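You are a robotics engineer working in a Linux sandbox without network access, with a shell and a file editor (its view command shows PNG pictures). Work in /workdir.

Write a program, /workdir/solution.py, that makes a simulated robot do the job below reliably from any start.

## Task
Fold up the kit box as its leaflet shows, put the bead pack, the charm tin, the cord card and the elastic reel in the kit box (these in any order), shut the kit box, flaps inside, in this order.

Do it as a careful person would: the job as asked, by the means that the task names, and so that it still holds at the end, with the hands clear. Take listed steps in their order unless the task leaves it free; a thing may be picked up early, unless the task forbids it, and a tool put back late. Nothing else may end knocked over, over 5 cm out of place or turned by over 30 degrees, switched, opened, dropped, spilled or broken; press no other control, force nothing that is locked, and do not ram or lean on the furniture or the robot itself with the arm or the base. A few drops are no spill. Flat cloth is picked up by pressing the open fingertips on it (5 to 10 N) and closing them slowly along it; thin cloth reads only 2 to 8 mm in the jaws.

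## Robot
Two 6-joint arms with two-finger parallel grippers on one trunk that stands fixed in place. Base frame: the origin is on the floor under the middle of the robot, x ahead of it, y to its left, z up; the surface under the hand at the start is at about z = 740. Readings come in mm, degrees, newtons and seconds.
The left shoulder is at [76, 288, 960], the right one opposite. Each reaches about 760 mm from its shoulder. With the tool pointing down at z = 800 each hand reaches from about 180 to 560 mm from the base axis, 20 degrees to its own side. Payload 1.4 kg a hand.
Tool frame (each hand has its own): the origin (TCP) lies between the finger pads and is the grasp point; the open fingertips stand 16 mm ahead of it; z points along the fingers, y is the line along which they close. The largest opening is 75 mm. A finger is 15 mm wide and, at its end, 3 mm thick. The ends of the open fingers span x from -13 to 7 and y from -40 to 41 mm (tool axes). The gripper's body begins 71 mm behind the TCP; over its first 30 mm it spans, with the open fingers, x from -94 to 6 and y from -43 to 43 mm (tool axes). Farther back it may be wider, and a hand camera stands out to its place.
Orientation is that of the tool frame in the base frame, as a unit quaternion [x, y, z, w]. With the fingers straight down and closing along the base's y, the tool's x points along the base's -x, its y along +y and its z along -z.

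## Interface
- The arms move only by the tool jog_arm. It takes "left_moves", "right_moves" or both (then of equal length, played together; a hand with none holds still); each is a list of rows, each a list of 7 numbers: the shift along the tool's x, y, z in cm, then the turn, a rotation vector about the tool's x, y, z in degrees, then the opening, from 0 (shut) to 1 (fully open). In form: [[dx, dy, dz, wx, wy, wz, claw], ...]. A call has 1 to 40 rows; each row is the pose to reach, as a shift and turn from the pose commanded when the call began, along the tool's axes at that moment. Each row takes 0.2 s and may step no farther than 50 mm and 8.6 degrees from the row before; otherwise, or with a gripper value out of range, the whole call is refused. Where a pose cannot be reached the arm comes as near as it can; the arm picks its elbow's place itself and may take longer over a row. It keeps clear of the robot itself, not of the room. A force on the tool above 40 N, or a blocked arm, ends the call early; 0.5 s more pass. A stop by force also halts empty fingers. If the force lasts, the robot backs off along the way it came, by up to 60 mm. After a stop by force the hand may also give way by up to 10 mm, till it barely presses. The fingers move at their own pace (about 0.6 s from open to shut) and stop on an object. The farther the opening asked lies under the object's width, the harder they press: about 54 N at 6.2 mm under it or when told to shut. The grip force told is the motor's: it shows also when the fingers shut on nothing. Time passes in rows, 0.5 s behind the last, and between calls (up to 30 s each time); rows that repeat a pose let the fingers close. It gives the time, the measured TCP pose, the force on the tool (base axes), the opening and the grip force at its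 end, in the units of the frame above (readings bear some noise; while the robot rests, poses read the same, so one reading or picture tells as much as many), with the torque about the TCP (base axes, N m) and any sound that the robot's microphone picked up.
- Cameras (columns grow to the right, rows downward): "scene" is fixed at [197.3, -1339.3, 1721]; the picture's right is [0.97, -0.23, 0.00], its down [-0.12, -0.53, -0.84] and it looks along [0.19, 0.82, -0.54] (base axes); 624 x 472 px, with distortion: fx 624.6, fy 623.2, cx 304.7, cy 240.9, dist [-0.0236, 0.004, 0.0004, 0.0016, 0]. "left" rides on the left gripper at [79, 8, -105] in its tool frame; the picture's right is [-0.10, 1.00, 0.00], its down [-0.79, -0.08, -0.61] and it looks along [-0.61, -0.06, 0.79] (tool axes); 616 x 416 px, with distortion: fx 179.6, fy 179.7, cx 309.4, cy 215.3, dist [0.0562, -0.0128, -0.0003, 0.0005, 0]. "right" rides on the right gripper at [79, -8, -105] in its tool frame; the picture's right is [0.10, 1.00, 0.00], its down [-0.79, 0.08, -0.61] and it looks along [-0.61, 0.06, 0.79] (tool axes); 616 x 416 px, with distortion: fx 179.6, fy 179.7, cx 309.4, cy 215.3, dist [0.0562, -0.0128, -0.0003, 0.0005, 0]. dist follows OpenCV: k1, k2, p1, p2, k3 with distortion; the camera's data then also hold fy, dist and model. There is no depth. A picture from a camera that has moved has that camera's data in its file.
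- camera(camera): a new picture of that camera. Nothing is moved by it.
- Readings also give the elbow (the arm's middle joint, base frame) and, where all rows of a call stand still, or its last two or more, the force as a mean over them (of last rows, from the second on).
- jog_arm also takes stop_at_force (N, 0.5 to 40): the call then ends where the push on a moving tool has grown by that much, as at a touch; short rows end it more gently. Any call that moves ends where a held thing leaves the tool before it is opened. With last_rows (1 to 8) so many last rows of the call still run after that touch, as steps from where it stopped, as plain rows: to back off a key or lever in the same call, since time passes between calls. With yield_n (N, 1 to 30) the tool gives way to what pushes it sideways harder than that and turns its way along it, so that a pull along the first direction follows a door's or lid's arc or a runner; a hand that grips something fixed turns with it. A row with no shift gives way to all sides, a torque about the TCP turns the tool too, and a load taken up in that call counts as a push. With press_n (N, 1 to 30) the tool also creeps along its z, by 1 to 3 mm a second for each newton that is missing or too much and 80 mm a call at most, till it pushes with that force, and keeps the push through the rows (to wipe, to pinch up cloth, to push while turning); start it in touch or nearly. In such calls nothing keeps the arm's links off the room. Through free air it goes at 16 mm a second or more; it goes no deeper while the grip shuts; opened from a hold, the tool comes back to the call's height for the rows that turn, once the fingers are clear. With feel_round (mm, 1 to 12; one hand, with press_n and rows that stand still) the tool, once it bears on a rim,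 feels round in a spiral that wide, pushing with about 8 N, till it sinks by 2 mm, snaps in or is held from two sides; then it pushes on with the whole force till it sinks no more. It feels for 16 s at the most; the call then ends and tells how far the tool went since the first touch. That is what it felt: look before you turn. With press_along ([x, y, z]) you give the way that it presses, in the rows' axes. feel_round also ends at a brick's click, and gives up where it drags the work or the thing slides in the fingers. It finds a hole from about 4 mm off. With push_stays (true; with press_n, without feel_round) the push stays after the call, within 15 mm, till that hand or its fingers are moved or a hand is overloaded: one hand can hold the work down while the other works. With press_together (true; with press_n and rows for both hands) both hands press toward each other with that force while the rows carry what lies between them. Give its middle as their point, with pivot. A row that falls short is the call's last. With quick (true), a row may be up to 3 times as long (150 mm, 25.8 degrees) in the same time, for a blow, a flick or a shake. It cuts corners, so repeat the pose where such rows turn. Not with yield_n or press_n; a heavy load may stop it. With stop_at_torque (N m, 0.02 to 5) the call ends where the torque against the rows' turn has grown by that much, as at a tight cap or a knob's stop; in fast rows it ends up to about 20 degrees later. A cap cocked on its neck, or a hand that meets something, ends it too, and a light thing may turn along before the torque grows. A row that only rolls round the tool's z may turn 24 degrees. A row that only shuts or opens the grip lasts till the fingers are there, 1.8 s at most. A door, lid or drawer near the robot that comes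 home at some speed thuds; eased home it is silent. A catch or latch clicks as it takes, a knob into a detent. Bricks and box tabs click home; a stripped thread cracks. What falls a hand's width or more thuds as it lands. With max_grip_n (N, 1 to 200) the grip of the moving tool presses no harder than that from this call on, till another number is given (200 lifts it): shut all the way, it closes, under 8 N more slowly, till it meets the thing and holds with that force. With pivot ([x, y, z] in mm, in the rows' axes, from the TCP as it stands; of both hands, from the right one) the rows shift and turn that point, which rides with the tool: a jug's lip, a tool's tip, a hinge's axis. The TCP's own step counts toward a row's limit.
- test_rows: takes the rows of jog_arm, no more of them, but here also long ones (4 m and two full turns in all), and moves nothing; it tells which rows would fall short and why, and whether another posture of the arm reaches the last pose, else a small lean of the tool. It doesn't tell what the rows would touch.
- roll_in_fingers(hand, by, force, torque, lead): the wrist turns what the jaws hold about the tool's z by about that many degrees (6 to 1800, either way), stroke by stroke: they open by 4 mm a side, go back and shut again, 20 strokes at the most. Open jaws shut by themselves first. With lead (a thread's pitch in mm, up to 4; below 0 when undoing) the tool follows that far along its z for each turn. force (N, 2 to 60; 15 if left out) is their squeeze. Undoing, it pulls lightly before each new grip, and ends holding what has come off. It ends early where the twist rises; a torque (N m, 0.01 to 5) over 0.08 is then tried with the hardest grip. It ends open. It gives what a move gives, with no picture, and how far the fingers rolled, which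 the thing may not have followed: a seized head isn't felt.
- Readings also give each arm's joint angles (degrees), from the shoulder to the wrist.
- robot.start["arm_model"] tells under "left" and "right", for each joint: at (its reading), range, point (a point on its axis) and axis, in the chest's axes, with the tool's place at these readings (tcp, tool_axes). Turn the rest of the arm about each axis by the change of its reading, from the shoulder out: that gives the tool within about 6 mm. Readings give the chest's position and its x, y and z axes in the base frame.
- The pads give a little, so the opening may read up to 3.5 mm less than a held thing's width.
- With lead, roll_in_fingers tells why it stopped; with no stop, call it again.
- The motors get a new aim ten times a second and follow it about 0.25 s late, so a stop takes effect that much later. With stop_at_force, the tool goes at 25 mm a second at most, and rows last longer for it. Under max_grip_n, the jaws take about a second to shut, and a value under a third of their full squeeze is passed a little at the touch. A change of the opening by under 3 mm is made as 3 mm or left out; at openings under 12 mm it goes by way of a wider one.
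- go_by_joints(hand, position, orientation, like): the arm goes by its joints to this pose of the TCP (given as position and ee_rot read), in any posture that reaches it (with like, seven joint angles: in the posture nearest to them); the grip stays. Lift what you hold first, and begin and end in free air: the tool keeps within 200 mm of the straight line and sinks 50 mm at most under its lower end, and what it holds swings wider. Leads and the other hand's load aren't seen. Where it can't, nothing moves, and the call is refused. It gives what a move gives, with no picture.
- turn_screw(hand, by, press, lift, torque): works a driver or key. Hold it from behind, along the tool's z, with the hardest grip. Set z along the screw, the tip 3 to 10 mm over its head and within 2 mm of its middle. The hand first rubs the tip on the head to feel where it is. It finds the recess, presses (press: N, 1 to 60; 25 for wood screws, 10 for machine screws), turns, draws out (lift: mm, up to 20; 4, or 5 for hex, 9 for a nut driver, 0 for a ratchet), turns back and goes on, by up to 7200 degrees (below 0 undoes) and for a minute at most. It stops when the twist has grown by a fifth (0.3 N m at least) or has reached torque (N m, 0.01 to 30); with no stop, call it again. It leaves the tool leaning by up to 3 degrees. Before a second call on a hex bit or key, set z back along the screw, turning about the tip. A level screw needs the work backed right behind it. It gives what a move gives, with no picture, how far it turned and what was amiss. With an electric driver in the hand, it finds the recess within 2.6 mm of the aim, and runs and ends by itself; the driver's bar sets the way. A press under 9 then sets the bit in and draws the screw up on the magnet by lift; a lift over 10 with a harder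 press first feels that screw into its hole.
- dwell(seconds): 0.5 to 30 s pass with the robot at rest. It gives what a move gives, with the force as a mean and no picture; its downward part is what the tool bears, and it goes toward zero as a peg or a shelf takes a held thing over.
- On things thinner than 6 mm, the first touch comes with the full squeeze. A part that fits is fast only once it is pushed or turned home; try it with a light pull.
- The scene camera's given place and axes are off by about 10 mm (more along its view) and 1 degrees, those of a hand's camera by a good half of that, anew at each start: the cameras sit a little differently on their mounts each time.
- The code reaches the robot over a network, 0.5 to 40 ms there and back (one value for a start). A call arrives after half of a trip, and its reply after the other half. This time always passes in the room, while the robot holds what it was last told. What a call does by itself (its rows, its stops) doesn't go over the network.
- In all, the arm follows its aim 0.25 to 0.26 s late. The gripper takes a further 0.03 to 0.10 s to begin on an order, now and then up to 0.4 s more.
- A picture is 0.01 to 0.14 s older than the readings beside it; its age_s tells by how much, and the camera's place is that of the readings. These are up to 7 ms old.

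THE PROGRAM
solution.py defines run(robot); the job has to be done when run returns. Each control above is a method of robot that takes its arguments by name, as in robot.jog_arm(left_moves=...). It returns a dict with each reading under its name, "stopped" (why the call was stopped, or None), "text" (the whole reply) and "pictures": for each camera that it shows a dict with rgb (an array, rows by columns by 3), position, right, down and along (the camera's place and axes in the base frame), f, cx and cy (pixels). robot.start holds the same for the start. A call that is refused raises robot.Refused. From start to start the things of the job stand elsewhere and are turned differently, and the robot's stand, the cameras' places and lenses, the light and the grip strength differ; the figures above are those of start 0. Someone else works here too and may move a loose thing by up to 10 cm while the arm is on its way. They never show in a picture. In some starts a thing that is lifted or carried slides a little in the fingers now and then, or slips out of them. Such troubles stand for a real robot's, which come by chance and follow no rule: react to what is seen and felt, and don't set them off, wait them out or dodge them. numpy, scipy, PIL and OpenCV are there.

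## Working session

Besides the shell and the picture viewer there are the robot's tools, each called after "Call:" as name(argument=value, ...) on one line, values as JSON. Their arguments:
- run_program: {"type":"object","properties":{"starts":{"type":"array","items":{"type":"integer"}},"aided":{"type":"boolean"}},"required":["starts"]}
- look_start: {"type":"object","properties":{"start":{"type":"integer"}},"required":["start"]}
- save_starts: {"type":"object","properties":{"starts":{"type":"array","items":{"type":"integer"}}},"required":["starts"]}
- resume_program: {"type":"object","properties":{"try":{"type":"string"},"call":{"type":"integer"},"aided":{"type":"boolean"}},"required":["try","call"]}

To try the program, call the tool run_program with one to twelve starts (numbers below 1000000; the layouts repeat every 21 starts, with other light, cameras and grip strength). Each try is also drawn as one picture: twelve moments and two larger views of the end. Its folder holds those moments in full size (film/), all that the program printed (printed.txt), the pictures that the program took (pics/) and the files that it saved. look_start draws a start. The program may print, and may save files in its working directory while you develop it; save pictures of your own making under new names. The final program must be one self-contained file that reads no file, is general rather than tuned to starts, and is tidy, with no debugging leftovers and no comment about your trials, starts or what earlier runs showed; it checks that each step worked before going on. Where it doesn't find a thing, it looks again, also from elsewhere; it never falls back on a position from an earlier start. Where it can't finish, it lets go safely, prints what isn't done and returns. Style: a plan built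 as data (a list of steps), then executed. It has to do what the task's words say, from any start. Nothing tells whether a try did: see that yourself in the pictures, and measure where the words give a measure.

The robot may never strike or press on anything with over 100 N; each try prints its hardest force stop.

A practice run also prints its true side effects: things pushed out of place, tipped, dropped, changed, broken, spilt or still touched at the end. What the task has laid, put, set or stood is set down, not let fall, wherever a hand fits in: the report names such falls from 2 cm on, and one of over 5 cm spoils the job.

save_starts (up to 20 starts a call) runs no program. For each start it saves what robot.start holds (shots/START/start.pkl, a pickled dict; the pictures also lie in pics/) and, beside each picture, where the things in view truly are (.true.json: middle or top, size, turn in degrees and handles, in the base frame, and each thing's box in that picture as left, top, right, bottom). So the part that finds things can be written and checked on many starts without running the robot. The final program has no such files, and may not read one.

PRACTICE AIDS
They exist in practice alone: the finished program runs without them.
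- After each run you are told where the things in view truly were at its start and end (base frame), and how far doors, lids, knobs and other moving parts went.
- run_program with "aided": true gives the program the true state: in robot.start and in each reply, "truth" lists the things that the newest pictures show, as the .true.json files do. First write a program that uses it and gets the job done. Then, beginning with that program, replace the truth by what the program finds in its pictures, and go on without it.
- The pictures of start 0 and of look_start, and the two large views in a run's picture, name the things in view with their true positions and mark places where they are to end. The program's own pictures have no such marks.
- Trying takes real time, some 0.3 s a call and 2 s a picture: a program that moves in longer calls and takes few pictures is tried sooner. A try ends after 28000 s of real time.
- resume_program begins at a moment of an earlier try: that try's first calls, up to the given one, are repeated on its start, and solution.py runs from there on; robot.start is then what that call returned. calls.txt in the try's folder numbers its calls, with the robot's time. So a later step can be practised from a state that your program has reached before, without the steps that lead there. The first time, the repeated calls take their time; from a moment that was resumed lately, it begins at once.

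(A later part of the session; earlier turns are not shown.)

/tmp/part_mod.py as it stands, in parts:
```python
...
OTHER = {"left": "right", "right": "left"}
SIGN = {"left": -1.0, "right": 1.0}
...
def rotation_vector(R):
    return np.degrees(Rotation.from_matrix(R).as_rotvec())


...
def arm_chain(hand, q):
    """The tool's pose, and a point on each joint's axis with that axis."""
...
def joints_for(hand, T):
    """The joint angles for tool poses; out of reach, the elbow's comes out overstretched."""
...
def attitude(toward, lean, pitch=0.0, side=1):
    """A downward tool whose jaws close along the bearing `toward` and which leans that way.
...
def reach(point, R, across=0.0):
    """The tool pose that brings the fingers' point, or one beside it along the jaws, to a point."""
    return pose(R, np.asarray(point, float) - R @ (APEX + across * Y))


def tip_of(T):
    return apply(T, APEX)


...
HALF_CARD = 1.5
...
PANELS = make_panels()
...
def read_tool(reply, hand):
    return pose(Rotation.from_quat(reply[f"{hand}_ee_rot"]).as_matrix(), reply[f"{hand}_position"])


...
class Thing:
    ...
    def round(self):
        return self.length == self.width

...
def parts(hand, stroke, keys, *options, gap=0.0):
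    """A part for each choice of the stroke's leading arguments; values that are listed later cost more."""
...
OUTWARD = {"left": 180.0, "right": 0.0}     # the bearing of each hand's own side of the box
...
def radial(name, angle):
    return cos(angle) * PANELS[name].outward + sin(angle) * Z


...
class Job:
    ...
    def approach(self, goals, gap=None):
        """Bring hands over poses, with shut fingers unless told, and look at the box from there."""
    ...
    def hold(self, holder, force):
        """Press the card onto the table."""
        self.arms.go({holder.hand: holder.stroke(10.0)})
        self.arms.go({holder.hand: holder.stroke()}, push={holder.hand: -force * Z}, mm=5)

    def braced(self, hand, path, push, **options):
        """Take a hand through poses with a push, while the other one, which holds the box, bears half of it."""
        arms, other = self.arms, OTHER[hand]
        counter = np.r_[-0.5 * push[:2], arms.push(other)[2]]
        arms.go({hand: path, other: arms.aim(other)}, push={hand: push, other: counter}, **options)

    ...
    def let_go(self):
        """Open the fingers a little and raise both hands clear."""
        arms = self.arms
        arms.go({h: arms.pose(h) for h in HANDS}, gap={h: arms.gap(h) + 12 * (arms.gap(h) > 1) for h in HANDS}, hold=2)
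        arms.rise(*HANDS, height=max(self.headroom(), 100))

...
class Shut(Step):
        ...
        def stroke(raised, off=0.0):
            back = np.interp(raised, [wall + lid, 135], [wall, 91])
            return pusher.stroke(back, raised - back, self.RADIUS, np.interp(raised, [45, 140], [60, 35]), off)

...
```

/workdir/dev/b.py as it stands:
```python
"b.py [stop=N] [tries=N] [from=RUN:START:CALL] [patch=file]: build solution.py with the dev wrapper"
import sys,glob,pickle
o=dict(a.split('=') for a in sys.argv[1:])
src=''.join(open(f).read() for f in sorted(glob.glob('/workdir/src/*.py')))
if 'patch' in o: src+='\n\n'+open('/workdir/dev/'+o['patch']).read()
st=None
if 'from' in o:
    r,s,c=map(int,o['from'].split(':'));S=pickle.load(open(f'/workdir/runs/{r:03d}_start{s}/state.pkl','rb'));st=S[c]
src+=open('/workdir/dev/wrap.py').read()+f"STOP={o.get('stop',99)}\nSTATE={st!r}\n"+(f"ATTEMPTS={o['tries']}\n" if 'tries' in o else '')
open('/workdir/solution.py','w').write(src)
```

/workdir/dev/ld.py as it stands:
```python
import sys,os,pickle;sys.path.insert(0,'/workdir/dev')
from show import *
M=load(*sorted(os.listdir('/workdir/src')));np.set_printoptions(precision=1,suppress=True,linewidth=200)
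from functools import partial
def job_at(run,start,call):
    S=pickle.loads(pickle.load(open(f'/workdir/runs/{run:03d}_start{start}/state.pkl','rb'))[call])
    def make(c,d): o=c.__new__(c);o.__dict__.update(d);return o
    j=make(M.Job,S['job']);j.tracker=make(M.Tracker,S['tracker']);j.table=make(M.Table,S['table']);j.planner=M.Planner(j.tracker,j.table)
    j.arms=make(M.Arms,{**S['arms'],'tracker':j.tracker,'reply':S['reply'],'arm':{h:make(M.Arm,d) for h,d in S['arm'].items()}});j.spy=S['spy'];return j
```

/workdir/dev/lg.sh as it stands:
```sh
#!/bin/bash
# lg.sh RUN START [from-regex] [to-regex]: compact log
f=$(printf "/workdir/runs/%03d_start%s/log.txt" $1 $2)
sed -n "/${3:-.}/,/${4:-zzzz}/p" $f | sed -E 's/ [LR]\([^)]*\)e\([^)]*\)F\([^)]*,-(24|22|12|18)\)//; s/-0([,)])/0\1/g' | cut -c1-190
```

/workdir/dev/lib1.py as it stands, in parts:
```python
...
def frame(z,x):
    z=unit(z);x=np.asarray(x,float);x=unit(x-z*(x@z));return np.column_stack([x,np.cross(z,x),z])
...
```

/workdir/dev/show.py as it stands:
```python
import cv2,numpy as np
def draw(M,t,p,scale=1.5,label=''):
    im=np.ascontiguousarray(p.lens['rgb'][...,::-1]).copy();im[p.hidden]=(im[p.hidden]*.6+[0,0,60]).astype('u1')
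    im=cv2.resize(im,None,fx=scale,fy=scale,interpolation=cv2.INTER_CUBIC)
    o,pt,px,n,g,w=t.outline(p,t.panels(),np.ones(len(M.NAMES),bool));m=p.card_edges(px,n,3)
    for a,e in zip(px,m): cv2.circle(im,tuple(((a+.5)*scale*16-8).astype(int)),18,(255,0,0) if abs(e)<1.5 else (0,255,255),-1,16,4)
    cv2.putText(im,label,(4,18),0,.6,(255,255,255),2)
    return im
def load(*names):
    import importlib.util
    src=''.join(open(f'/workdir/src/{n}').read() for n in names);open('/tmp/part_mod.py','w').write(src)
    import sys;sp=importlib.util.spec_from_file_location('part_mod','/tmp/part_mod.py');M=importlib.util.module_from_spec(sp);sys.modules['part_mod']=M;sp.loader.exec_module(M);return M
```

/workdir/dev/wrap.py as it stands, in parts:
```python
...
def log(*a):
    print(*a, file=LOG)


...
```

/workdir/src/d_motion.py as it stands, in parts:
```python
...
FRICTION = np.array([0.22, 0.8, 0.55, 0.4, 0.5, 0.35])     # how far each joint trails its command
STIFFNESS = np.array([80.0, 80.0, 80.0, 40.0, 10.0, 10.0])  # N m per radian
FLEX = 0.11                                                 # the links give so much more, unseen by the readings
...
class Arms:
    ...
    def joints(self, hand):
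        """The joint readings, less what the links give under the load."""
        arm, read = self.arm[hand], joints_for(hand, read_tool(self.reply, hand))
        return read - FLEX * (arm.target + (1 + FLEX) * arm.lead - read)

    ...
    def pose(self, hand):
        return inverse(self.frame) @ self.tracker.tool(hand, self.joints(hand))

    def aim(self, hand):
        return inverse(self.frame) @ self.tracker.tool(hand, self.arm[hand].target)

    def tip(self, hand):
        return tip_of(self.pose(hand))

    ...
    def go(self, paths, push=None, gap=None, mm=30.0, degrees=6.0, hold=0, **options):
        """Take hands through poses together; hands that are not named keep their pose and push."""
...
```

```bash
cd /workdir; for s in 0 8 19 18; do echo "#### $s"; grep "RES\|FAILED\|!!" runs/049_start$s/log.txt | sed 's/-0\.0/0/g; s/RES //' | cut -c1-260; done
```

```text
#### 0
right backs0/8 (153.8,-0.9,3.0) (154.5,-2.5,3.0) (140.1,-6.9,3.4) (142.3,-8.3,3.2) | 0.4[0.2,0.0,-0.1] 4.5[0,-0.2,2.8] 0.5[-35.8,-11.1,17.1]
right backs+8/8 (153.3,-1.5,2.6) (152.4,-4.4,2.8) (140.1,-11.3,2.6) (141.4,-18.8,1.7) | 1.2[0.4,-7.5,1.6] 1.6[0.6,-7.8,1.4] 1.2[-33.7,-8.9,17.5]
right backs+8/14 (155.5,-1.2,2.6) (155.0,-4.5,2.7) (141.9,-12.7,2.8) (142.3,-41.9,4.0) | 0.5[-69.0,-14.6,38.3]
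right pad10/10 (154.0,-0.9,3.5) (154.4,-2.4,3.3) (140.4,-8.1,3.9) (140.0,-13.4,2.7) | 0.1[0.7,0,0] 5.5[0.8,-0.4,3.7] 6.9[0.6,-0.5,4.9] 0.4[-46.4,-18.1,26.8]
right backs0/14 (153.8,-2.4,2.8) (153.1,-5.9,3.0) (142.2,-11.4,3.3) (86.9,-34.0,20.8) | 0.8[-66.4,-22.5,33.3]
left backs0/8 (149.3,-4.4,0.4) (148.7,-3.8,1.3) (143.1,-2.8,1.2) (140.2,-2.3,0.9) | 0[0.1,-0.1,0.3] 0.0[0.2,-0.3,0.4] 0.8[0.4,-0.3,1.4] 4.4[0.3,-0.4,4.3] 6.7[0.1,-0.7,6.1] 8.9[-0.1,-0.6,7.9]
left backs+8/8 (149.3,-2.6,0.4) (139.8,-1.0,1.2) (140.6,-0.9,1.2) (140.9,-0.9,0.9) | 0.2[0.4,0.3,0.6] 0.2[0.3,-0.2,0.6] 0.2[-0.1,0.4,0.2] 3.1[0.0,0.5,2.7] 5.3[-0.1,0.1,4.2] 9.2[-0.4,0.4,7.9]
left backs+8/14 (151.3,-1.3,0.0) (140.2,1.3,1.3) (141.0,1.4,1.3) (142.0,2.0,0.7) | 0[0.3,-0.4,-0.4] 0.7[0.4,-1.0,0.4] 0.0[0.1,-0.4,0.3] 0.0[0.3,-0.3,0.1] 3.0[0.2,-0.3,3.1] 7.0[-0.3,-0.3,6.3]
left pad10/10 (150.0,-6.0,0.6) (138.7,-3.3,1.8) (139.3,-2.6,1.5) (139.4,-2.7,1.4) | 0.0[0.4,-0.1,0.2] 0.0[0.6,-0.4,0.9] 0.1[0.6,-0.5,0.9] 2.1[0.4,-0.4,2.1] 6.2[0.4,-0.3,5.2] 10.0[0.2,-0.3,8.0]
left backs0/14 (151.0,-1.8,0.3) (146.8,-0.8,1.2) (143.7,-0.6,1.0) (143.4,0.8,0.8) | 0.0[0,-0.3,0.1] 0.1[0,-0.8,0.1] 0.0[0.5,-0.6,1.0] 1.8[0.2,-0.5,2.4] 5.0[0.0,-0.7,5.0] 7.1[-0.1,-0.5,7.1]
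#### 8
right backs0/8 (154.3,0.3,3.9) (154.9,-0.7,4.0) (139.7,-7.0,4.6) (141.4,-7.5,4.5) | 0.6[-0.4,0.0,0.2] 3.7[0.0,-0.1,2.5] 0.5[-33.7,-7.4,16.7]
right backs+8/8 (152.3,-2.9,3.9) (151.8,-5.1,3.6) (140.0,-11.8,4.1) (141.5,-22.9,4.3) | 0[-39.6,-5.9,20.7]
right backs+8/14 (149.6,-1.3,3.5) (149.0,-3.9,3.8) (140.2,-9.4,4.4) (88.6,-30.7,24.3) | 0[-65.0,-17.3,40.1]
right pad10/10 (154.3,-3.0,4.2) (154.8,-3.6,4.3) (139.8,-8.8,4.8) (139.3,-13.3,4.6) | 1.0[-12.3,-6.1,6.1]
right backs0/14 (152.1,-1.0,4.0) (151.3,-3.5,4.2) (140.7,-6.4,4.4) (122.5,-20.9,12.4) | 0.9[-68.3,-18.0,28.7]
left backs0/8 (151.4,-2.4,1.7) (146.7,-0.8,2.4) (139.6,-0.2,2.5) (140.3,0,2.6) | 0.0[0.1,-0.2,-0.2] 0.0[0.3,-0.5,-0.2] 0.0[0.4,-0.5,-0.2] 2.4[0.4,-0.7,1.5] 4.8[0.3,-0.5,3.5] 8.4[0.1,-0.7,6.4]
left backs+8/8 (149.0,-2.7,1.6) (146.7,-1.6,2.7) (139.8,-1.2,2.5) (140.6,-1.4,2.4) | 0.0[0.0,-0.1,-0.4] 0.0[0.0,0.0,-0.4] 0[0.2,-0.1,-0.5] 1.1[0.3,-0.2,0.2] 3.1[0.4,-0.2,1.9] 8.1[0.2,-0.1,5.6]
left backs+8/14 (150.5,-2.9,1.9) (150.5,-1.9,2.5) (140.1,-0.7,2.4) (142.6,-0.8,3.2) | 0.0[0.3,-0.7,-0.8] 1.4[0.0,-0.8,-0.1] 0[0.4,0.0,-1.0] 0.2[0.4,0.1,-0.7] 2.0[0.4,-0.2,0.5] 6.0[0.3,0,4.1]
left pad10/10 (151.8,-1.2,2.2) (149.7,-0.6,3.1) (143.8,0.1,2.7) (140.3,0.4,3.1) | 0.0[0.2,-0.1,-0.6] 0.0[0.0,-0.2,-0.3] 0.1[0.1,-0.4,-0.3] 0.2[0,-0.7,-0.5] 3.5[0.4,-0.4,1.8] 6.4[0.1,0.0,3.7]
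left backs0/14 (149.0,-2.8,1.8) (141.6,-0.5,2.5) (142.5,-0.4,3.0) (145.1,-0.7,3.5) | 0.1[0.2,-0.4,-0.6] 0.1[-0.1,-0.5,-1.0] 0.0[0,-0.3,-1.1] 1.9[-0.1,-0.3,0.6] 5.1[-0.2,-0.3,3.2] 6.7[-0.4,-0.5,4.4]
#### 19
right backs0/8 (152.9,-1.7,1.4) (149.2,-2.0,2.0) (141.1,-3.9,3.0) (141.4,-4.4,2.7) | 0.9[0.1,0.2,0.5] 2.9[0.6,0.5,2.3] 0.4[-17.5,-7.8,6.1]
right backs+8/8 (151.2,-1.4,1.6) (146.3,-3.1,2.2) (140.4,-1.3,2.9) (141.5,-5.1,1.9) | 0.0[0.1,0.4,0.8] 1.3[0.2,0,1.6] 1.2[-40.6,-11.4,13.3]
right backs+8/14 (150.7,-0.9,2.0) (148.7,-2.4,1.6) (141.0,-4.6,3.0) (141.6,-5.9,7.0) | 10.5[-0.1,-1.4,2.7] 12.1[0.2,-2.5,3.6]
right pad10/10 (153.8,-1.0,2.2) (153.2,-1.0,2.0) (140.9,-4.7,3.3) (138.6,-6.7,2.7) | 1.0[1.0,0.5,0.7] 3.6[1.2,0.6,2.8] 8.5[0.9,0.7,6.9] 12.5[0.3,0.9,9.7]
right backs0/14 (152.3,-2.6,1.4) (148.9,-3.2,1.7) (141.4,-4.2,3.1) (142.6,-3.9,6.0) | 0.9[-79.2,-25.4,21.5]
left backs0/8 (151.8,-4.0,0.7) (144.5,-4.6,1.0) (139.1,-4.5,2.0) (139.1,-4.7,2.2) | 1.1[-0.1,0.0,0.5] 1.6[0.0,-0.2,1.2] 4.2[0.5,-0.3,3.2] 8.3[0.0,-0.7,6.0] 12.6[-0.5,-1.1,8.5]
left backs+8/8 (151.0,-4.0,1.0) (148.2,-4.1,1.3) (138.7,-4.1,2.1) (138.5,-4.4,1.7) | 0[0.2,0.0,0] 1.1[0.2,-0.1,1.0] 3.1[0.8,-0.4,2.8] 5.6[0.7,-0.4,4.6] 8.0[0.8,-0.5,6.7] 0[-50.6,-3.9,13.5]
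left backs+8/14 (151.8,-3.8,1.1) (138.5,-3.1,1.4) (138.8,-2.3,2.2) (140.5,-2.4,2.0) | 1.0[-0.1,-0.1,0.5] 3.1[0.1,-0.6,2.0] 5.1[-0.2,-0.5,3.4] 6.4[-0.7,-0.7,4.7] 10.9[-1.0,-0.6,8.2] 17.8[-2.4,-0.7,13.4]
left pad10/10 (152.0,-1.4,1.9) (143.0,-1.8,1.6) (136.4,-2.3,2.5) (136.8,-2.7,2.4) | 2.4[0,-0.1,0.0] 2.4[0.3,-0.2,-0.1] 4.4[0.3,-0.4,1.4] 8.7[-0.1,-0.2,4.7] 12.3[-0.3,-0.5,7.4]
left backs0/14 (152.2,-5.7,1.0) (143.1,-5.8,1.3) (140.0,-5.2,1.8) (140.6,-5.4,4.4) | 8.4[0,-0.2,1.9] 9.0[-0.1,-0.5,2.2] 12.8[-0.3,-0.6,4.9]
#### 18
right backs0/8 (151.7,-2.0,1.5) (150.8,-2.6,2.0) (141.0,-4.9,2.7) (141.0,-4.7,3.3) | 2.7[0.3,-0.1,1.7] 4.3[0.4,-0.6,2.8] 9.1[0.2,-0.9,5.6] 10.7[0.3,-1.4,6.7] 13.3[0,-1.1,8.7]
right backs+8/8 (152.3,-2.1,1.7) (142.8,-3.4,1.8) (140.6,-3.0,2.4) (140.9,-2.9,2.3) | 1.5[0.3,-0.1,1.6] 2.6[0.4,-0.5,1.8] 6.8[0.4,-0.8,5.3] 10.0[0.2,-1.1,7.0] 12.9[-0.1,-1.3,9.0]
right backs+8/14 (151.9,-3.3,1.5) (150.6,-3.8,1.9) (140.6,-7.1,3.0) (141.6,-7.3,2.6) | 0.0[0.3,-0.2,0.0] 0.2[0.8,-0.2,-0.1] 6.5[0.8,-0.3,4.8] 14.0[-0.3,-0.8,9.8]
right pad10/10 (152.4,-2.1,1.9) (146.9,-4.2,2.2) (145.3,-3.6,3.1) (139.2,-5.6,4.2) | 3.2[0.3,-0.3,1.0] 5.2[0.4,-0.7,2.9] 6.2[0.3,-0.8,3.4] 9.6[0.0,-0.8,5.8] 11.7[-0.1,-1.0,7.5]
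right backs0/14 (152.0,-2.6,1.8) (150.1,-3.6,1.9) (141.7,-5.6,2.9) (142.7,-5.6,2.9) | 1.5[0.4,-0.2,0.6] 3.4[0.4,-0.5,2.1] 9.5[0.4,-1.2,6.2] 15.8[-0.9,-1.3,10.4]
left backs0/8 (154.5,-4.0,-1.0) (146.9,-6.4,-0.3) (140.2,-7.5,0.4) (140.1,-8.3,1.8) | 2.8[0.2,-0.1,1.1] 4.4[0.2,-0.1,2.1] 7.1[0.9,-0.5,3.5] 10.9[0.2,-0.5,6.3] 12.6[0.5,-0.7,7.8]
left backs+8/8 (151.8,-7.0,-0.8) (151.4,-7.7,-0.6) (139.9,-15.1,0.8) (140.0,-15.1,0.7) | 0.0[0.2,-0.1,0] 1.7[0.3,-0.1,1.0] 5.7[0.4,-0.2,4.3] 10.5[-0.2,-0.5,7.6] 12.8[-0.3,-0.8,9.1]
left backs+8/14 (153.7,-6.2,-0.7) (153.5,-6.6,-0.5) (140.6,-13.7,1.5) (141.3,-36.3,1.4) | 0[-63.2,-3.2,23.8]
left pad10/10 (153.3,-4.1,-0.3) (153.6,-4.4,0.1) (138.4,-8.7,1.2) (137.9,-9.8,2.4) | 2.6[0.4,0.1,0.7] 5.0[0.4,-0.1,2.5] 8.2[0.3,0,5.2] 12.2[0.1,-0.4,7.9]
left backs0/14 (152.2,-4.4,-0.7) (151.1,-5.6,-0.6) (140.5,-8.2,0.5) (141.5,-8.9,4.3) | 11.5[-0.2,0,5.0]
```

```bash
cd /workdir && ls runs/049_start0; sed -n 20,45p runs/049_start0/calls.txt | cut -c1-260; dev/lg.sh 49 0 "== 0" "== 1" | head -50
```

```text
calls.txt
film
film.png
log.txt
pics
printed.txt
solution.py
state.pkl
20 23.2 s jog_arm
21 24.1 s jog_arm
22 25.4 s jog_arm
23 26.4 s jog_arm
24 27.3 s jog_arm
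25 28.0 s jog_arm
26 28.8 s jog_arm
27 29.5 s jog_arm
28 30.2 s jog_arm
29 31.4 s jog_arm
30 32.3 s jog_arm
31 33.6 s jog_arm
32 34.5 s jog_arm
33 35.5 s jog_arm
34 36.6 s jog_arm
35 37.3 s jog_arm
36 38.1 s jog_arm
37 38.8 s jog_arm
38 40.0 s jog_arm
39 41.0 s jog_arm
40 42.3 s jog_arm
41 43.2 s jog_arm
42 44.1 s jog_arm
43 46.7 s jog_arm
44 47.8 s jog_arm
45 48.9 s jog_arm
== 0 trial @14 14s real 41s
15 approach/travel L(-46,2,89)e(-1,2,-1) R(151,3,91)e(-2,3,1)
   look@17 ok n2 fit123,123 place(424,134,-102) off(0,0,0;-0.1)
18 p1892/hold L(-45,-3,11)e(0,-3,0)
19 p1892/hold
20 p1894 R(154,-1,6)e(2,-1,0)
21 p1895 R(154,-1,3)e(3,-1,3)F(0,0,-2)
22 p1897 R(155,-2,3)e(19,-2,3)F(-2,0,-2)
23 p1900 R(140,-7,3)e(-14,-4,0)F(-5,0,-4)
24 p1900 R(142,-8,3)e(2,-1,0)F(-8,0,-4)
25 p1905 R(143,-8,3)e(0,0,0)F(-8,0,-2)
26 p1905 R(142,-9,6)e(0,0,3)F(-8,0,-1) RS=4
27 p1905 R(106,-19,20)e(-36,-11,16)F(-8,0,0) RS=0
RES right backs0/8 (153.8,-0.9,3.0) (154.5,-2.5,3.0) (140.1,-6.9,3.4) (142.3,-8.3,3.2) | 0.4[0.2,0.0,-0.1] 4.5[-0.0,-0.2,2.8] 0.5[-35.8,-11.1,17.1]
28 p1910 R(131,-7,28)e(-22,-7,8)F(-4,0,0)
29 p1894 R(151,0,6)e(-1,0,0)
30 p1895 R(153,-1,3)e(3,-1,3)F(0,0,-2)
31 p1897 R(152,-4,3)e(17,-4,3)F(-2,0,-2)
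32 p1900 R(140,-11,3)e(-12,-7,0)F(-5,0,-4)
33 p1900 R(141,-19,2)e(1,-7,-1)F(-8,0,-4)
34 p1905 R(142,-26,3)e(0,-7,2)F(-8,0,-1)
35 p1905 R(142,-27,3)e(1,-8,1)F(-8,0,0)
36 p1905 R(108,-28,19)e(-34,-9,16)F(-8,0,1)
RES right backs+8/8 (153.3,-1.5,2.6) (152.4,-4.4,2.8) (140.1,-11.3,2.6) (141.4,-18.8,1.7) | 1.2[0.4,-7.5,1.6] 1.6[0.6,-7.8,1.4] 1.2[-33.7,-8.9,17.5]
37 p1910 R(130,-5,31)e(-23,-5,11)F(-4,0,0)
38 p1894 R(155,0,5)e(3,0,-1)
39 p1895 R(155,-1,3)e(5,-1,3)F(0,0,-2)
40 p1897 R(155,-5,3)e(19,-5,3)F(-2,0,-2)
41 p1900 R(142,-13,3)e(-13,-8,0)F(-5,0,-4)
42 p1900 R(142,-42,4)e(0,-29,1)F(-14,0,-4)
43 p1905 R(73,-57,42)e(-69,-15,38)F(-14,0,-1)
RES right backs+8/14 (155.5,-1.2,2.6) (155.0,-4.5,2.7) (141.9,-12.7,2.8) (142.3,-41.9,4.0) | 0.5[-69.0,-14.6,38.3]
44 p1910 R(149,2,20)e(-4,2,0)
45 p1894 R(116,0,12)e(1,0,0)g75
46 p1895 R(117,-1,10)e(3,-1,3)F(0,0,-2)g75
47 p1897 R(117,-2,7)e(18,-2,1)F(-2,0,-2)g75
48 p1900 R(104,-8,12)e(-14,-6,2)F(-5,0,-4)g75
49 p1900 R(103,-13,9)e(0,-5,-1)F(-10,0,-4)g75
50 p1905 R(104,-13,9)e(1,0,0)F(-10,0,-1)g75
51 p1905 R(104,-14,13)e(1,0,4)F(-10,0,0)g75 RS=6
52 p1905 R(104,-14,14)e(1,0,3)F(-10,0,1)g75
53 p1905 R(58,-32,41)e(-45,-19,28)F(-10,0,1)g75 RS=0
RES right pad10/10 (154.0,-0.9,3.5) (154.4,-2.4,3.3) (140.4,-8.1,3.9) (140.0,-13.4,2.7) | 0.1[0.7,-0.0,-0.0] 5.5[0.8,-0.4,3.7] 6.9[0.6,-0.5,4.9] 0.4[-46.4,-18.1,26.8]
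54 p1910 R(88,-8,43)e(-29,-8,16)F(-5,0,0)g75
55 p1894 R(153,-2,5)e(1,-2,-1)
56 p1895 R(154,-2,3)e(3,-2,3)F(0,0,-2)
57 p1897 R(153,-6,3)e(17,-6,3)F(-2,0,-2)
58 p1900 R(142,-11,3)e(-11,-6,0)F(-5,0,-4)
59 p1900 R(87,-34,21)e(-55,-23,18)F(-14,0,-4)
60 p1905 R(20,-57,54)e(-66,-23,33)F(-14,0,-1)
```

```bash
cd /workdir && cat > /tmp/c.py <<'EOF'
import sys;sys.path.insert(0,'/workdir/dev')
from ld import *
np.set_printoptions(precision=2,suppress=True,linewidth=200)
for st in (0,8,19,18):
    S=pickle.load(open(f'/workdir/runs/049_start{st}/state.pkl','rb'))
    j=job_at(49,st,max(S));t=j.tracker
    for hand in ('right','left'):
        s=M.SIGN[hand];name=f'{hand} side';P=M.PANELS[name]
        T=j.arms.frame@M.reach(P.hinge+46*P.outward-1.5*M.Z,M.attitude(M.OUTWARD[hand],8,12,1 if hand=='left' else -1))
        q=t.joints(hand,T);qt=q+t.x[t.OFFSET[hand]]
        def J(q):
            T,c,a=M.arm_chain(hand,q);return (np.cross(a,M.tip_of(T)-c)@j.arms.frame[:3,:3]).T/1000
        Jt,Jr=J(qt),J(q);Ki=np.diag(1/M.STIFFNESS);C=Jt@Ki@Jt.T;G=np.linalg.inv(C)@Jt@Ki
        F=-14*P.outward
        print(st,hand,'q',q.round(),'off',t.x[t.OFFSET[hand]].round(1),'eig mm/N',np.linalg.eigvalsh(C)*1000,'Cx',C[0]*1000)
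        print('    F from offsets',G@Jr.T@F,' tau',Jr.T@F,'\n    Fy per friction',(G*np.radians(M.FRICTION)*M.STIFFNESS)[1],' Fy per +10% tau',(G*(Jr.T@F))[1]*.1)
EOF
python3 /tmp/c.py
```

```text
0 right q [36. 47. 91. 31. 94. 55.] off [ 0.9  0.3 -0.2 -3.9  0.  -5.7] eig mm/N [1.06 6.03 6.57] Cx [ 5.02  0.77 -2.29]
    F from offsets [-13.94  -0.13   0.01]  tau [ 3.8  -2.33 -4.19 -2.7  -1.67  0.7 ] 
    Fy per friction [-0.2   0.41 -0.55 -0.43  0.22  0.03]  Fy per +10% tau [-0.25 -0.08  0.3   0.42 -0.43  0.04]
0 left q [  0.  41. 102.  24.  79. -10.] off [-0.3 -0.5  1.   2.1  0.5  0.3] eig mm/N [0.99 5.39 5.62] Cx [ 5.39 -0.05  0.04]
    F from offsets [14.19  0.15 -0.06]  tau [ 5.52  0.61  1.17  0.72 -2.49  0.7 ] 
    Fy per friction [ 0.09  0.66 -0.86 -0.69 -0.05 -0.01]  Fy per +10% tau [ 0.17  0.04 -0.13 -0.18  0.14 -0.02]
8 right q [32. 46. 94. 27. 96. 53.] off [-0.8 -0.1  0.1  0.1 -1.7 -0. ] eig mm/N [1.04 5.95 6.54] Cx [ 4.93  0.66 -2.35]
    F from offsets [-14.09   0.12   0.  ]  tau [ 3.48 -2.51 -4.58 -2.92 -1.49  0.7 ] 
    Fy per friction [-0.22  0.36 -0.51 -0.39  0.23  0.03]  Fy per +10% tau [-0.25 -0.08  0.3   0.4  -0.4   0.03]
8 left q [  7.  63.  60.  49.  81. -10.] off [ 0.1 -0.1 -0.  -2.2 -1.2 -2.9] eig mm/N [1.33 5.86 6.54] Cx [ 6.44  0.4  -0.12]
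    F from offsets [13.85 -0.08  0.02]  tau [ 6.54  0.77  1.19  0.9  -2.46  0.7 ] 
    Fy per friction [ 0.1   0.55 -0.78 -0.79 -0.05 -0.02]  Fy per +10% tau [ 0.22  0.04 -0.12 -0.26  0.13 -0.03]
19 right q [27. 45. 94. 22. 88. 30.] off [-0.1  0.2  1.   3.6  1.4  1.6] eig mm/N [1.03 5.81 6.29] Cx [ 5.32  0.69 -1.69]
    F from offsets [-14.1   -0.08  -0.18]  tau [ 5.27 -1.53 -2.86 -1.82 -2.1   0.69] 
    Fy per friction [-0.12  0.58 -0.75 -0.59  0.17  0.03]  Fy per +10% tau [-0.21 -0.08  0.28  0.38 -0.41  0.03]
19 left q [ 8. 43. 99. 23. 82.  6.] off [ 0.7 -0.3  0.7  1.9  1.7  1.4] eig mm/N [1.   5.57 5.86] Cx [ 5.48 -0.32  0.72]
    F from offsets [14.11 -0.16 -0.06]  tau [ 5.78 -0.25 -0.48 -0.3  -2.49  0.7 ] 
    Fy per friction [ 0.01  0.7  -0.89 -0.7   0.05  0.01]  Fy per +10% tau [ 0.02 -0.02  0.06  0.08 -0.15  0.01]
18 right q [29. 48. 90. 26. 85. 20.] off [ 0.  -0.2  0.7  2.   0.3 -2.8] eig mm/N [1.08 5.84 6.15] Cx [ 5.64  0.58 -1.14]
    F from offsets [-14.12  -0.04  -0.07]  tau [ 5.96 -0.82 -1.49 -0.96 -2.39  0.7 ] 
    Fy per friction [-0.05  0.67 -0.84 -0.69  0.11  0.02]  Fy per +10% tau [-0.09 -0.05  0.16  0.24 -0.29  0.02]
18 left q [  9.  26. 130.   7.  87.  23.] off [-0.3 -0.5  1.4  2.2  0.9  1.1] eig mm/N [0.57 4.7  5.77] Cx [4.57 0.01 1.23]
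    F from offsets [14.13  0.03 -0.16]  tau [ 3.97 -1.2  -2.52 -1.42 -2.27  0.7 ] 
    Fy per friction [-0.06  0.67 -0.82 -0.58  0.16  0.02]  Fy per +10% tau [-0.08 -0.07  0.27  0.3  -0.43  0.02]
```

```bash
cd /workdir && cat > dev/p3.py <<'EOF'
class Trial(Step):
    title = "trial"
    def __init__(self, hand): self.hand = hand
    def perform(self, job):
        arms, hand = job.arms, self.hand
        name = f"{hand} side"; P = PANELS[name]; w = P.width; out = P.outward; s = SIGN[hand]; o = OUTWARD[hand]
        side = 1 if hand == "left" else -1
        def at(R, angle, radius, dz=0.0):
            return reach(P.hinge + radius * radial(name, angle) - HALF_CARD * radial(name, angle + 90) + dz * Z, R)
        def tell(tag):
            r = arms.reply; Rb = arms.frame[:3, :3]; a = arms.arm[hand]
            qr = joints_for(hand, read_tool(r, hand)); qc = joints_for(hand, a.sent)
            ja = np.delete(np.array(r[f"{hand}_joint angles"]), 2)
            f = lambda v, n=1: ",".join(f"{x:.{n}f}" for x in v)
            log("RES", tag, "tip", f(arms.tip(hand)), "F", f(Rb.T @ r[f"{hand}_wrist_force"]), "M", f(Rb.T @ r[f"{hand}_torque"], 2), "cmd-read", f(qc - qr), "lead", f(a.lead), "ja-qr", f(ja - qr), "rot", f(rotation_vector(arms.pose(hand)[:3, :3] @ arms.aim(hand)[:3, :3].T)))
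        holder = parts(OTHER[hand], pressing, [()], [(-s * 45, 0)], [o + 180], [32], [10], [-side])[0]
        R = attitude(o, 8, 12, side)
        job.approach({hand: at(R, 0, w + 13), holder.hand: holder.stroke()}); job.hold(holder, 24)
        for D in (3.5, 1.0):
            arms.go({hand: [at(R, 0, w + 13, 30), at(R, 0, w + 6, 7)]}, hold=2); tell("free")
            arms.go({hand: at(R, 0, w + 4)}, push={hand: -D * Z}, mm=4, hold=2); tell("down")
            for N in (2, 4, 6, 8, 11, 14):
                job.braced(hand, at(R, 0, w + 1, 2), -N * out - D * Z, hold=2); tell(f"N{N}")
            job.braced(hand, at(R, 0, w + 1, 2), -4 * out - D * Z, hold=2)
            job.braced(hand, at(R, 10, w + 14, 10), np.zeros(3))
        job.let_go()
PLAN = [Trial("right")]
def attempt(job, steps):
    try: steps[0].perform(job)
    except Failed: job.let_go()
EOF
python3 dev/b.py patch=p3.py from=49:0:14; ls runs/049_start0
```

```text
calls.txt
film
film.png
log.txt
pics
printed.txt
solution.py
state.pkl
```

Call:
resume_program(try="049_start0", call=14, aided=true)

```text
start 0: the program ran to its end; ended at 45 s after 27 calls; force stops 0; side effects: none; picture: runs/050_start0/film.png
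truly, at the start (base frame, mm): kit box middle [427.0, 132.0, 741.0], turned -103.0 degrees; bead pack middle [616.0, -187.0, 754.0], turned 91.0 degrees; kit box inside top [428.0, 132.0, 743.0], turned -103.0 degrees; charm tin middle [546.0, -188.0, 754.0], turned 91.0 degrees; cord card middle [471.0, -190.0, 754.0], turned 91.0 degrees; elastic reel middle [396.0, -191.0, 754.0], turned 91.0 degrees; kit box right front ear middle [315.0, 37.0, 741.0], turned to -0.0 degrees (shut 90.0, open 0.0); kit box front wall middle [343.0, 151.0, 741.0], turned to -0.0 degrees (shut 90.0, open 0.0); kit box wall top middle [319.0, 157.0, 741.0], turned to -0.0 degrees (shut 90.0, open 0.0); kit box inner wall middle [295.0, 162.0, 741.0], turned to 0.0 degrees (shut 90.0, open 0.0); kit box right side middle [401.0, 17.0, 741.0], turned to 0.0 degrees (shut 90.0, open 0.0); kit box right back ear middle [484.0, -1.0, 741.0], turned to 0.0 degrees (shut 90.0, open 0.0); kit box back wall middle [510.0, 114.0, 741.0], turned to -0.0 degrees (shut 90.0, open 0.0); kit box left front ear middle [367.0, 267.0, 741.0], turned to -0.0 degrees (shut 90.0, open 0.0); kit box left side middle [453.0, 248.0, 741.0], turned to 0.0 degrees (shut 90.0, open 0.0); kit box left back ear middle [536.0, 229.0, 741.0], turned to 0.0 degrees (shut 90.0, open 0.0)
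truly, at the end (base frame, mm): kit box middle [426.0, 132.0, 742.0], turned -103.0 degrees; bead pack middle [616.0, -187.0, 754.0], turned 91.0 degrees; kit box inside top [428.0, 132.0, 743.0], turned -103.0 degrees; charm tin middle [546.0, -188.0, 754.0], turned 91.0 degrees; cord card middle [471.0, -190.0, 754.0], turned 91.0 degrees; elastic reel middle [396.0, -191.0, 754.0], turned 91.0 degrees; kit box right side middle [400.0, 17.0, 742.0], turned to 0.0 degrees (shut 90.0, open 0.0); kit box left side middle [453.0, 248.0, 742.0], turned to 0.0 degrees (shut 90.0, open 0.0); kit box right front ear middle [315.0, 37.0, 742.0], turned to 0.0 degrees (shut 90.0, open 0.0); kit box right back ear middle [483.0, -2.0, 742.0], turned to 0.0 degrees (shut 90.0, open 0.0); kit box front wall middle [343.0, 151.0, 742.0], turned to 0.0 degrees (shut 90.0, open 0.0); kit box left front ear middle [367.0, 267.0, 742.0], turned to 0.0 degrees (shut 90.0, open 0.0); kit box back wall middle [510.0, 113.0, 742.0], turned to -0.0 degrees (shut 90.0, open 0.0); kit box left back ear middle [536.0, 228.0, 742.0], turned to 0.0 degrees (shut 90.0, open 0.0); kit box wall top middle [318.0, 157.0, 742.0], turned to -0.0 degrees (shut 90.0, open 0.0); kit box inner wall middle [295.0, 162.0, 742.0], turned to -0.0 degrees (shut 90.0, open 0.0)
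truly, parts that move: kit box right front ear turns from 90 (shut) to 0 (open) degrees: -0 at the start, -0 to -0 on the way, 0 at the end; kit box front wall turns from 90 (shut) to 0 (open) degrees: -0 at the start, -0 to -0 on the way, 0 at the end; kit box wall top turns from 90 (shut) to 0 (open) degrees: -0 at the start, -0 to -0 on the way, -0 at the end; kit box inner wall turns from 90 (shut) to 0 (open) degrees: 0 at the start, 0 to 0 on the way, -0 at the end; kit box right side turns from 90 (shut) to 0 (open) degrees: 0 at the start, 0 to 3.7 on the way, 0 at the end; kit box right back ear turns from 90 (shut) to 0 (open) degrees: 0 at the start, 0 to 0 on the way, 0 at the end; kit box back wall turns from 90 (shut) to 0 (open) degrees: -0 at the start, -0 to -0 on the way, -0 at the end; kit box left front ear turns from 90 (shut) to 0 (open) degrees: -0 at the start, -0 to -0 on the way, 0 at the end
```

```bash
cd /workdir; grep "RES\|FAILED\|!!\|Error" runs/050_start0/log.txt | sed 's/-0\.0\b/0/g; s/RES //' | cut -c1-260; tail -1 runs/050_start0/log.txt | cut -c1-60
```

```text
free tip 148.6,-1.4,6.6 F 4.5,-3.6,1.0 M -0.10,-0.05,0.04 cmd-read 0.3,0.8,-0.5,-1.1,0.5,0.4 lead 0.0,0.0,0.0,0.0,0.0,0.0 ja-qr 0.0,-0.1,0.0,0.0,0.1,0.1 rot -0.5,-0.6,-0.1
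down tip 147.4,0.0,4.0 F 5.3,-3.5,7.0 M 0.03,0.15,0.02 cmd-read 0.3,2.3,0.3,-1.7,0.7,0.4 lead 0.0,1.0,0.6,0.1,0.6,-0.1 ja-qr 0,0.0,0.0,0.1,0.0,0.0 rot -0.1,-0.9,-0.1
N2 tip 148.2,-1.5,3.6 F 7.7,-2.9,5.7 M -0.00,0.10,0.05 cmd-read 0.9,1.8,-0.3,-1.9,-1.1,1.0 lead 0.4,0.8,0.1,-0.5,-0.8,0.5 ja-qr 0,-0.1,0.0,-0.1,-0.1,-0.1 rot -0.7,-1.4,-0.2
N4 tip 139.6,-5.6,3.6 F 7.1,-3.0,3.9 M 0.07,0.05,0.07 cmd-read 0.8,0.9,-0.1,-2.5,-1.9,0.8 lead 0.8,0.6,-0.3,-1.0,-2.2,1.0 ja-qr 0.0,0.0,0,0,0.0,-0.1 rot -1.4,-0.2,-0.2
N6 tip 140.1,-5.9,3.2 F 5.3,0.6,2.2 M -0.00,-0.03,0.01 cmd-read 1.2,0.5,-0.6,-3.4,-3.3,1.4 lead 1.2,0.3,-0.7,-1.6,-3.5,1.6 ja-qr 0,0.0,0.0,-0.1,0,0 rot -1.5,-0.3,-0.2
N8 tip 140.6,-6.5,2.7 F 8.8,-0.3,0.5 M 0.03,0.05,0.07 cmd-read 1.6,0.0,-1.1,-4.2,-4.6,1.7 lead 1.6,0.1,-1.1,-2.1,-4.9,2.2 ja-qr 0.0,-0.1,0.0,0.1,0.0,0.0 rot -1.7,-0.4,-0.4
N11 tip 142.0,-8.7,3.5 F 6.9,3.5,-1.2 M 0.06,-0.17,0.03 cmd-read 2.1,-0.5,-1.7,-5.7,-6.6,2.2 lead 2.1,-0.2,-1.8,-3.0,-6.9,3.0 ja-qr 0.0,0,0,0.1,0.1,0.0 rot -2.2,-0.7,-0.8
N14 tip 142.9,-9.5,5.4 F 6.5,5.7,-1.6 M 0.13,-0.26,0.09 cmd-read 2.7,-1.1,-1.9,-7.6,-8.7,2.8 lead 2.7,-0.6,-2.4,-3.8,-9.0,3.9 ja-qr 0.0,0.0,0.0,0,0.0,0.1 rot -2.5,-1.2,-1.1
free tip 144.4,2.3,9.2 F 5.6,-1.5,2.0 M -0.10,-0.02,0.03 cmd-read 0.2,0.7,0.2,-1.0,0.2,0.3 lead 0.0,0.0,0.0,0.0,0.0,0.0 ja-qr 0.0,0,0.1,-0.1,-0.1,0 rot 0.3,-0.2,-0.1
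down tip 143.6,1.4,3.5 F 4.1,-1.8,3.9 M 0.04,0.11,0.04 cmd-read 0.3,1.4,0,-1.0,0.5,0.4 lead 0.0,0.3,0.2,0.0,0.2,0 ja-qr 0.0,0.0,-0.1,0.0,0.0,0.0 rot 0.2,-0.1,0.0
N2 tip 139.4,-0.9,2.9 F 6.4,-2.7,3.3 M 0.05,0.06,0.10 cmd-read 0.5,0.7,-0.4,-0.8,-1.2,0.6 lead 0.4,0.1,-0.3,-0.5,-1.2,0.5 ja-qr 0.0,-0.1,0.0,0.0,-0.1,0 rot -0.3,-0.1,-0.2
N4 tip 140.1,-2.1,2.8 F 6.5,-1.9,0.8 M 0.12,0.00,0.05 cmd-read 0.9,0.2,-0.6,-2.1,-2.9,1.0 lead 0.8,-0.2,-0.7,-1.1,-2.6,1.1 ja-qr 0,-0.1,0.1,-0.2,-0.1,0 rot -0.6,-0.3,-0.3
N6 tip 140.5,-2.3,3.3 F 9.2,-2.6,-0.8 M 0.11,-0.03,0.04 cmd-read 1.3,-0.3,-0.9,-3.2,-4.2,1.5 lead 1.2,-0.4,-1.1,-1.6,-3.9,1.7 ja-qr 0,-0.1,0.2,-0.1,0,0.0 rot -0.9,-0.4,-0.4
N8 tip 141.3,-3.6,3.7 F 8.5,-1.5,-0.6 M 0.18,-0.09,0.04 cmd-read 1.7,-0.7,-1.3,-4.3,-5.4,2.1 lead 1.6,-0.6,-1.5,-2.2,-5.3,2.3 ja-qr 0.1,-0.1,0.0,-0.1,0.1,0.1 rot -1.2,-0.5,-0.4
N11 tip 142.2,-4.7,4.8 F 10.9,0.3,-2.1 M 0.14,-0.08,0.08 cmd-read 2.3,-1.2,-1.8,-5.8,-7.5,2.6 lead 2.1,-1.0,-2.2,-3.0,-7.3,3.1 ja-qr 0,0,-0.1,0.0,-0.1,0.0 rot -1.4,-0.8,-0.8
N14 tip 143.1,-5.8,5.2 F 8.3,3.2,-2.7 M 0.19,-0.14,0.04 cmd-read 2.9,-1.7,-2.7,-6.8,-9.5,3.0 lead 2.7,-1.4,-2.8,-3.9,-9.4,4.0 ja-qr 0.0,0.1,-0.1,0.2,0.1,0 rot -1.7,-0.9,-1.2
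== end @41 45s real 174s {'rfe': 0.0, 'fw': 0.0, 'wt': -0.0,
```

```bash
cd /workdir && cat > /tmp/k.py <<'EOF'
import sys,re;sys.path.insert(0,'/workdir/dev')
from ld import *
np.set_printoptions(precision=2,suppress=True,linewidth=200)
j=job_at(49,0,14);t=j.tracker;hand='right';P=M.PANELS['right side']
T=j.arms.frame@M.reach(P.hinge+45*P.outward-1.5*M.Z,M.attitude(0,8,12,-1));q=t.joints(hand,T)
T,c,a=M.arm_chain(hand,q);Rb=j.arms.frame[:3,:3]
Jv=np.cross(a,T[:3,3]-c)@Rb/1000;Jw=a@Rb;Jt=np.cross(a,M.tip_of(T)-c)@Rb/1000
print(Jt)
A=[];B=[]
for l in open('/workdir/runs/050_start0/log.txt'):
    if l.startswith('RES'):
        w=l.split();g=lambda k:np.array(list(map(float,w[w.index(k)+1].split(','))))
        tau=-(Jv@g('F')+Jw@g('M'));A.append(tau);B.append(np.radians(g('cmd-read')));print(w[1],'tau rep',tau,' K*d',B[-1]*M.STIFFNESS)
A=np.array(A);B=np.array(B)
for i in range(6): p=np.polyfit(B[:,i],A[:,i],1);print(i+1,p,np.std(A[:,i]-np.polyval(p,B[:,i])).round(2))
EOF
python3 /tmp/k.py
```

```text
[[-0.27 -0.35  0.  ]
 [ 0.17 -0.15 -0.42]
 [ 0.3  -0.27 -0.23]
 [ 0.19 -0.17 -0.02]
 [ 0.12  0.14 -0.03]
 [-0.05  0.01  0.01]]
free tau rep [-0.05 -0.87 -2.1  -1.48  0.05  0.25]  K*d [ 0.42  1.12 -0.7  -0.77  0.09  0.07]
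down tau rep [ 0.22  1.78 -0.7  -1.26  0.13  0.21]  K*d [ 0.42  3.21  0.42 -1.19  0.12  0.07]
N2 tau rep [ 1.06  0.89 -1.59 -1.68 -0.25  0.35]  K*d [ 1.26  2.51 -0.42 -1.33 -0.19  0.17]
N4 tau rep [ 0.84  0.22 -1.84 -1.61 -0.29  0.37]  K*d [ 1.12  1.26 -0.14 -1.75 -0.33  0.14]
N6 tau rep [ 1.65  0.17 -0.89 -0.84 -0.62  0.23]  K*d [ 1.68  0.7  -0.84 -2.37 -0.58  0.24]
N8 tau rep [ 2.24 -1.13 -2.44 -1.58 -0.88  0.44]  K*d [ 2.23  0.   -1.54 -2.93 -0.8   0.3 ]
N11 tau rep [ 3.07 -1.17 -1.44 -0.79 -1.38  0.35]  K*d [ 2.93 -0.7  -2.37 -3.98 -1.15  0.38]
N14 tau rep [ 3.66 -1.   -0.88 -0.39 -1.73  0.4 ]  K*d [ 3.77 -1.54 -2.65 -5.31 -1.52  0.49]
free tau rep [ 0.99 -0.31 -1.62 -1.3  -0.3   0.26]  K*d [ 0.28  0.98  0.28 -0.7   0.03  0.05]
down tau rep [ 0.46  0.87 -0.65 -0.85 -0.07  0.19]  K*d [ 0.42  1.95 -0.   -0.7   0.09  0.07]
N2 tau rep [ 0.72  0.11 -1.71 -1.46 -0.25  0.37]  K*d [ 0.7   0.98 -0.56 -0.56 -0.21  0.1 ]
N4 tau rep [ 1.08 -0.84 -2.1  -1.39 -0.52  0.35]  K*d [ 1.26  0.28 -0.84 -1.47 -0.51  0.17]
N6 tau rep [ 1.59 -2.06 -3.44 -2.05 -0.78  0.47]  K*d [ 1.82 -0.42 -1.26 -2.23 -0.73  0.26]
N8 tau rep [ 1.77 -1.71 -2.91 -1.74 -0.93  0.45]  K*d [ 2.37 -0.98 -1.82 -3.   -0.94  0.37]
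N11 tau rep [ 3.01 -2.48 -3.5  -1.93 -1.42  0.59]  K*d [ 3.21 -1.68 -2.51 -4.05 -1.31  0.45]
N14 tau rep [ 3.34 -1.95 -2.16 -1.01 -1.61  0.44]  K*d [ 4.05 -2.37 -3.77 -4.75 -1.66  0.52]
1 [72.15  0.03] 0.29
2 [55.91 -0.82] 0.48
3 [22.91 -1.54] 0.8
4 [-3.6  -1.54] 0.42
5 [ 9.98 -0.08] 0.1
6 [4.82 0.24] 0.07
```

```bash
cd /workdir && sed -i 's/STIFFNESS = np.array(\[80.0, 80.0, 80.0, 40.0, 10.0, 10.0\])/STIFFNESS = np.array([80.0, 80.0, 80.0, 10.0, 10.0, 10.0])/' src/d_motion.py && grep -n STIFFNESS src/d_motion.py && python3 dev/b.py patch=p3.py from=49:0:14
```

```text
4:STIFFNESS = np.array([80.0, 80.0, 80.0, 10.0, 10.0, 10.0])  # N m per radian
79:                lead = levers @ arm.push / 1000 / STIFFNESS
```

Call:
resume_program(try="049_start0", call=14, aided=true)

```text
start 0: the program ran to its end; ended at 33 s after 16 calls; force stops 0; side effects: none; picture: runs/051_start0/film.png
truly, at the start (base frame, mm): kit box middle [427.0, 132.0, 741.0], turned -103.0 degrees; bead pack middle [616.0, -187.0, 754.0], turned 91.0 degrees; kit box inside top [428.0, 132.0, 743.0], turned -103.0 degrees; charm tin middle [546.0, -188.0, 754.0], turned 91.0 degrees; cord card middle [471.0, -190.0, 754.0], turned 91.0 degrees; elastic reel middle [396.0, -191.0, 754.0], turned 91.0 degrees; kit box right front ear middle [315.0, 37.0, 741.0], turned to -0.0 degrees (shut 90.0, open 0.0); kit box front wall middle [343.0, 151.0, 741.0], turned to -0.0 degrees (shut 90.0, open 0.0); kit box wall top middle [319.0, 157.0, 741.0], turned to -0.0 degrees (shut 90.0, open 0.0); kit box inner wall middle [295.0, 162.0, 741.0], turned to 0.0 degrees (shut 90.0, open 0.0); kit box right side middle [401.0, 17.0, 741.0], turned to 0.0 degrees (shut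 90.0, open 0.0); kit box right back ear middle [484.0, -1.0, 741.0], turned to 0.0 degrees (shut 90.0, open 0.0); kit box back wall middle [510.0, 114.0, 741.0], turned to -0.0 degrees (shut 90.0, open 0.0); kit box left front ear middle [367.0, 267.0, 741.0], turned to -0.0 degrees (shut 90.0, open 0.0); kit box left side middle [453.0, 248.0, 741.0], turned to 0.0 degrees (shut 90.0, open 0.0); kit box left back ear middle [536.0, 229.0, 741.0], turned to 0.0 degrees (shut 90.0, open 0.0)
truly, at the end (base frame, mm): kit box middle [427.0, 133.0, 742.0], turned -103.0 degrees; bead pack middle [616.0, -187.0, 754.0], turned 91.0 degrees; kit box inside top [428.0, 132.0, 743.0], turned -103.0 degrees; charm tin middle [546.0, -188.0, 754.0], turned 91.0 degrees; cord card middle [471.0, -190.0, 754.0], turned 91.0 degrees; elastic reel middle [396.0, -191.0, 754.0], turned 91.0 degrees; kit box right side middle [401.0, 17.0, 742.0], turned to 0.0 degrees (shut 90.0, open 0.0); kit box left side middle [453.0, 248.0, 742.0], turned to 0.0 degrees (shut 90.0, open 0.0); kit box front wall middle [343.0, 152.0, 742.0], turned to 0.0 degrees (shut 90.0, open 0.0); kit box left front ear middle [367.0, 267.0, 742.0], turned to 0.0 degrees (shut 90.0, open 0.0); kit box right front ear middle [315.0, 37.0, 742.0], turned to 0.0 degrees (shut 90.0, open 0.0); kit box right back ear middle [484.0, -1.0, 742.0], turned to 0.0 degrees (shut 90.0, open 0.0); kit box back wall middle [510.0, 114.0, 742.0], turned to 0.0 degrees (shut 90.0, open 0.0); kit box left back ear middle [536.0, 229.0, 742.0], turned to 0.0 degrees (shut 90.0, open 0.0); kit box wall top middle [319.0, 157.0, 742.0], turned to -0.0 degrees (shut 90.0, open 0.0); kit box inner wall middle [295.0, 162.0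, 742.0], turned to -0.0 degrees (shut 90.0, open 0.0)
truly, parts that move: kit box right front ear turns from 90 (shut) to 0 (open) degrees: -0 at the start, -0 to -0 on the way, 0 at the end; kit box front wall turns from 90 (shut) to 0 (open) degrees: -0 at the start, -0 to -0 on the way, 0 at the end; kit box wall top turns from 90 (shut) to 0 (open) degrees: -0 at the start, -0 to -0 on the way, -0 at the end; kit box inner wall turns from 90 (shut) to 0 (open) degrees: 0 at the start, 0 to 0 on the way, -0 at the end; kit box right side turns from 90 (shut) to 0 (open) degrees: 0 at the start, 0 to 0 on the way, 0 at the end; kit box right back ear turns from 90 (shut) to 0 (open) degrees: 0 at the start, 0 to 0 on the way, 0 at the end; kit box back wall turns from 90 (shut) to 0 (open) degrees: -0 at the start, -0 to -0 on the way, 0 at the end; kit box left front ear turns from 90 (shut) to 0 (open) degrees: -0 at the start, -0 to -0 on the way, 0 at the end
```

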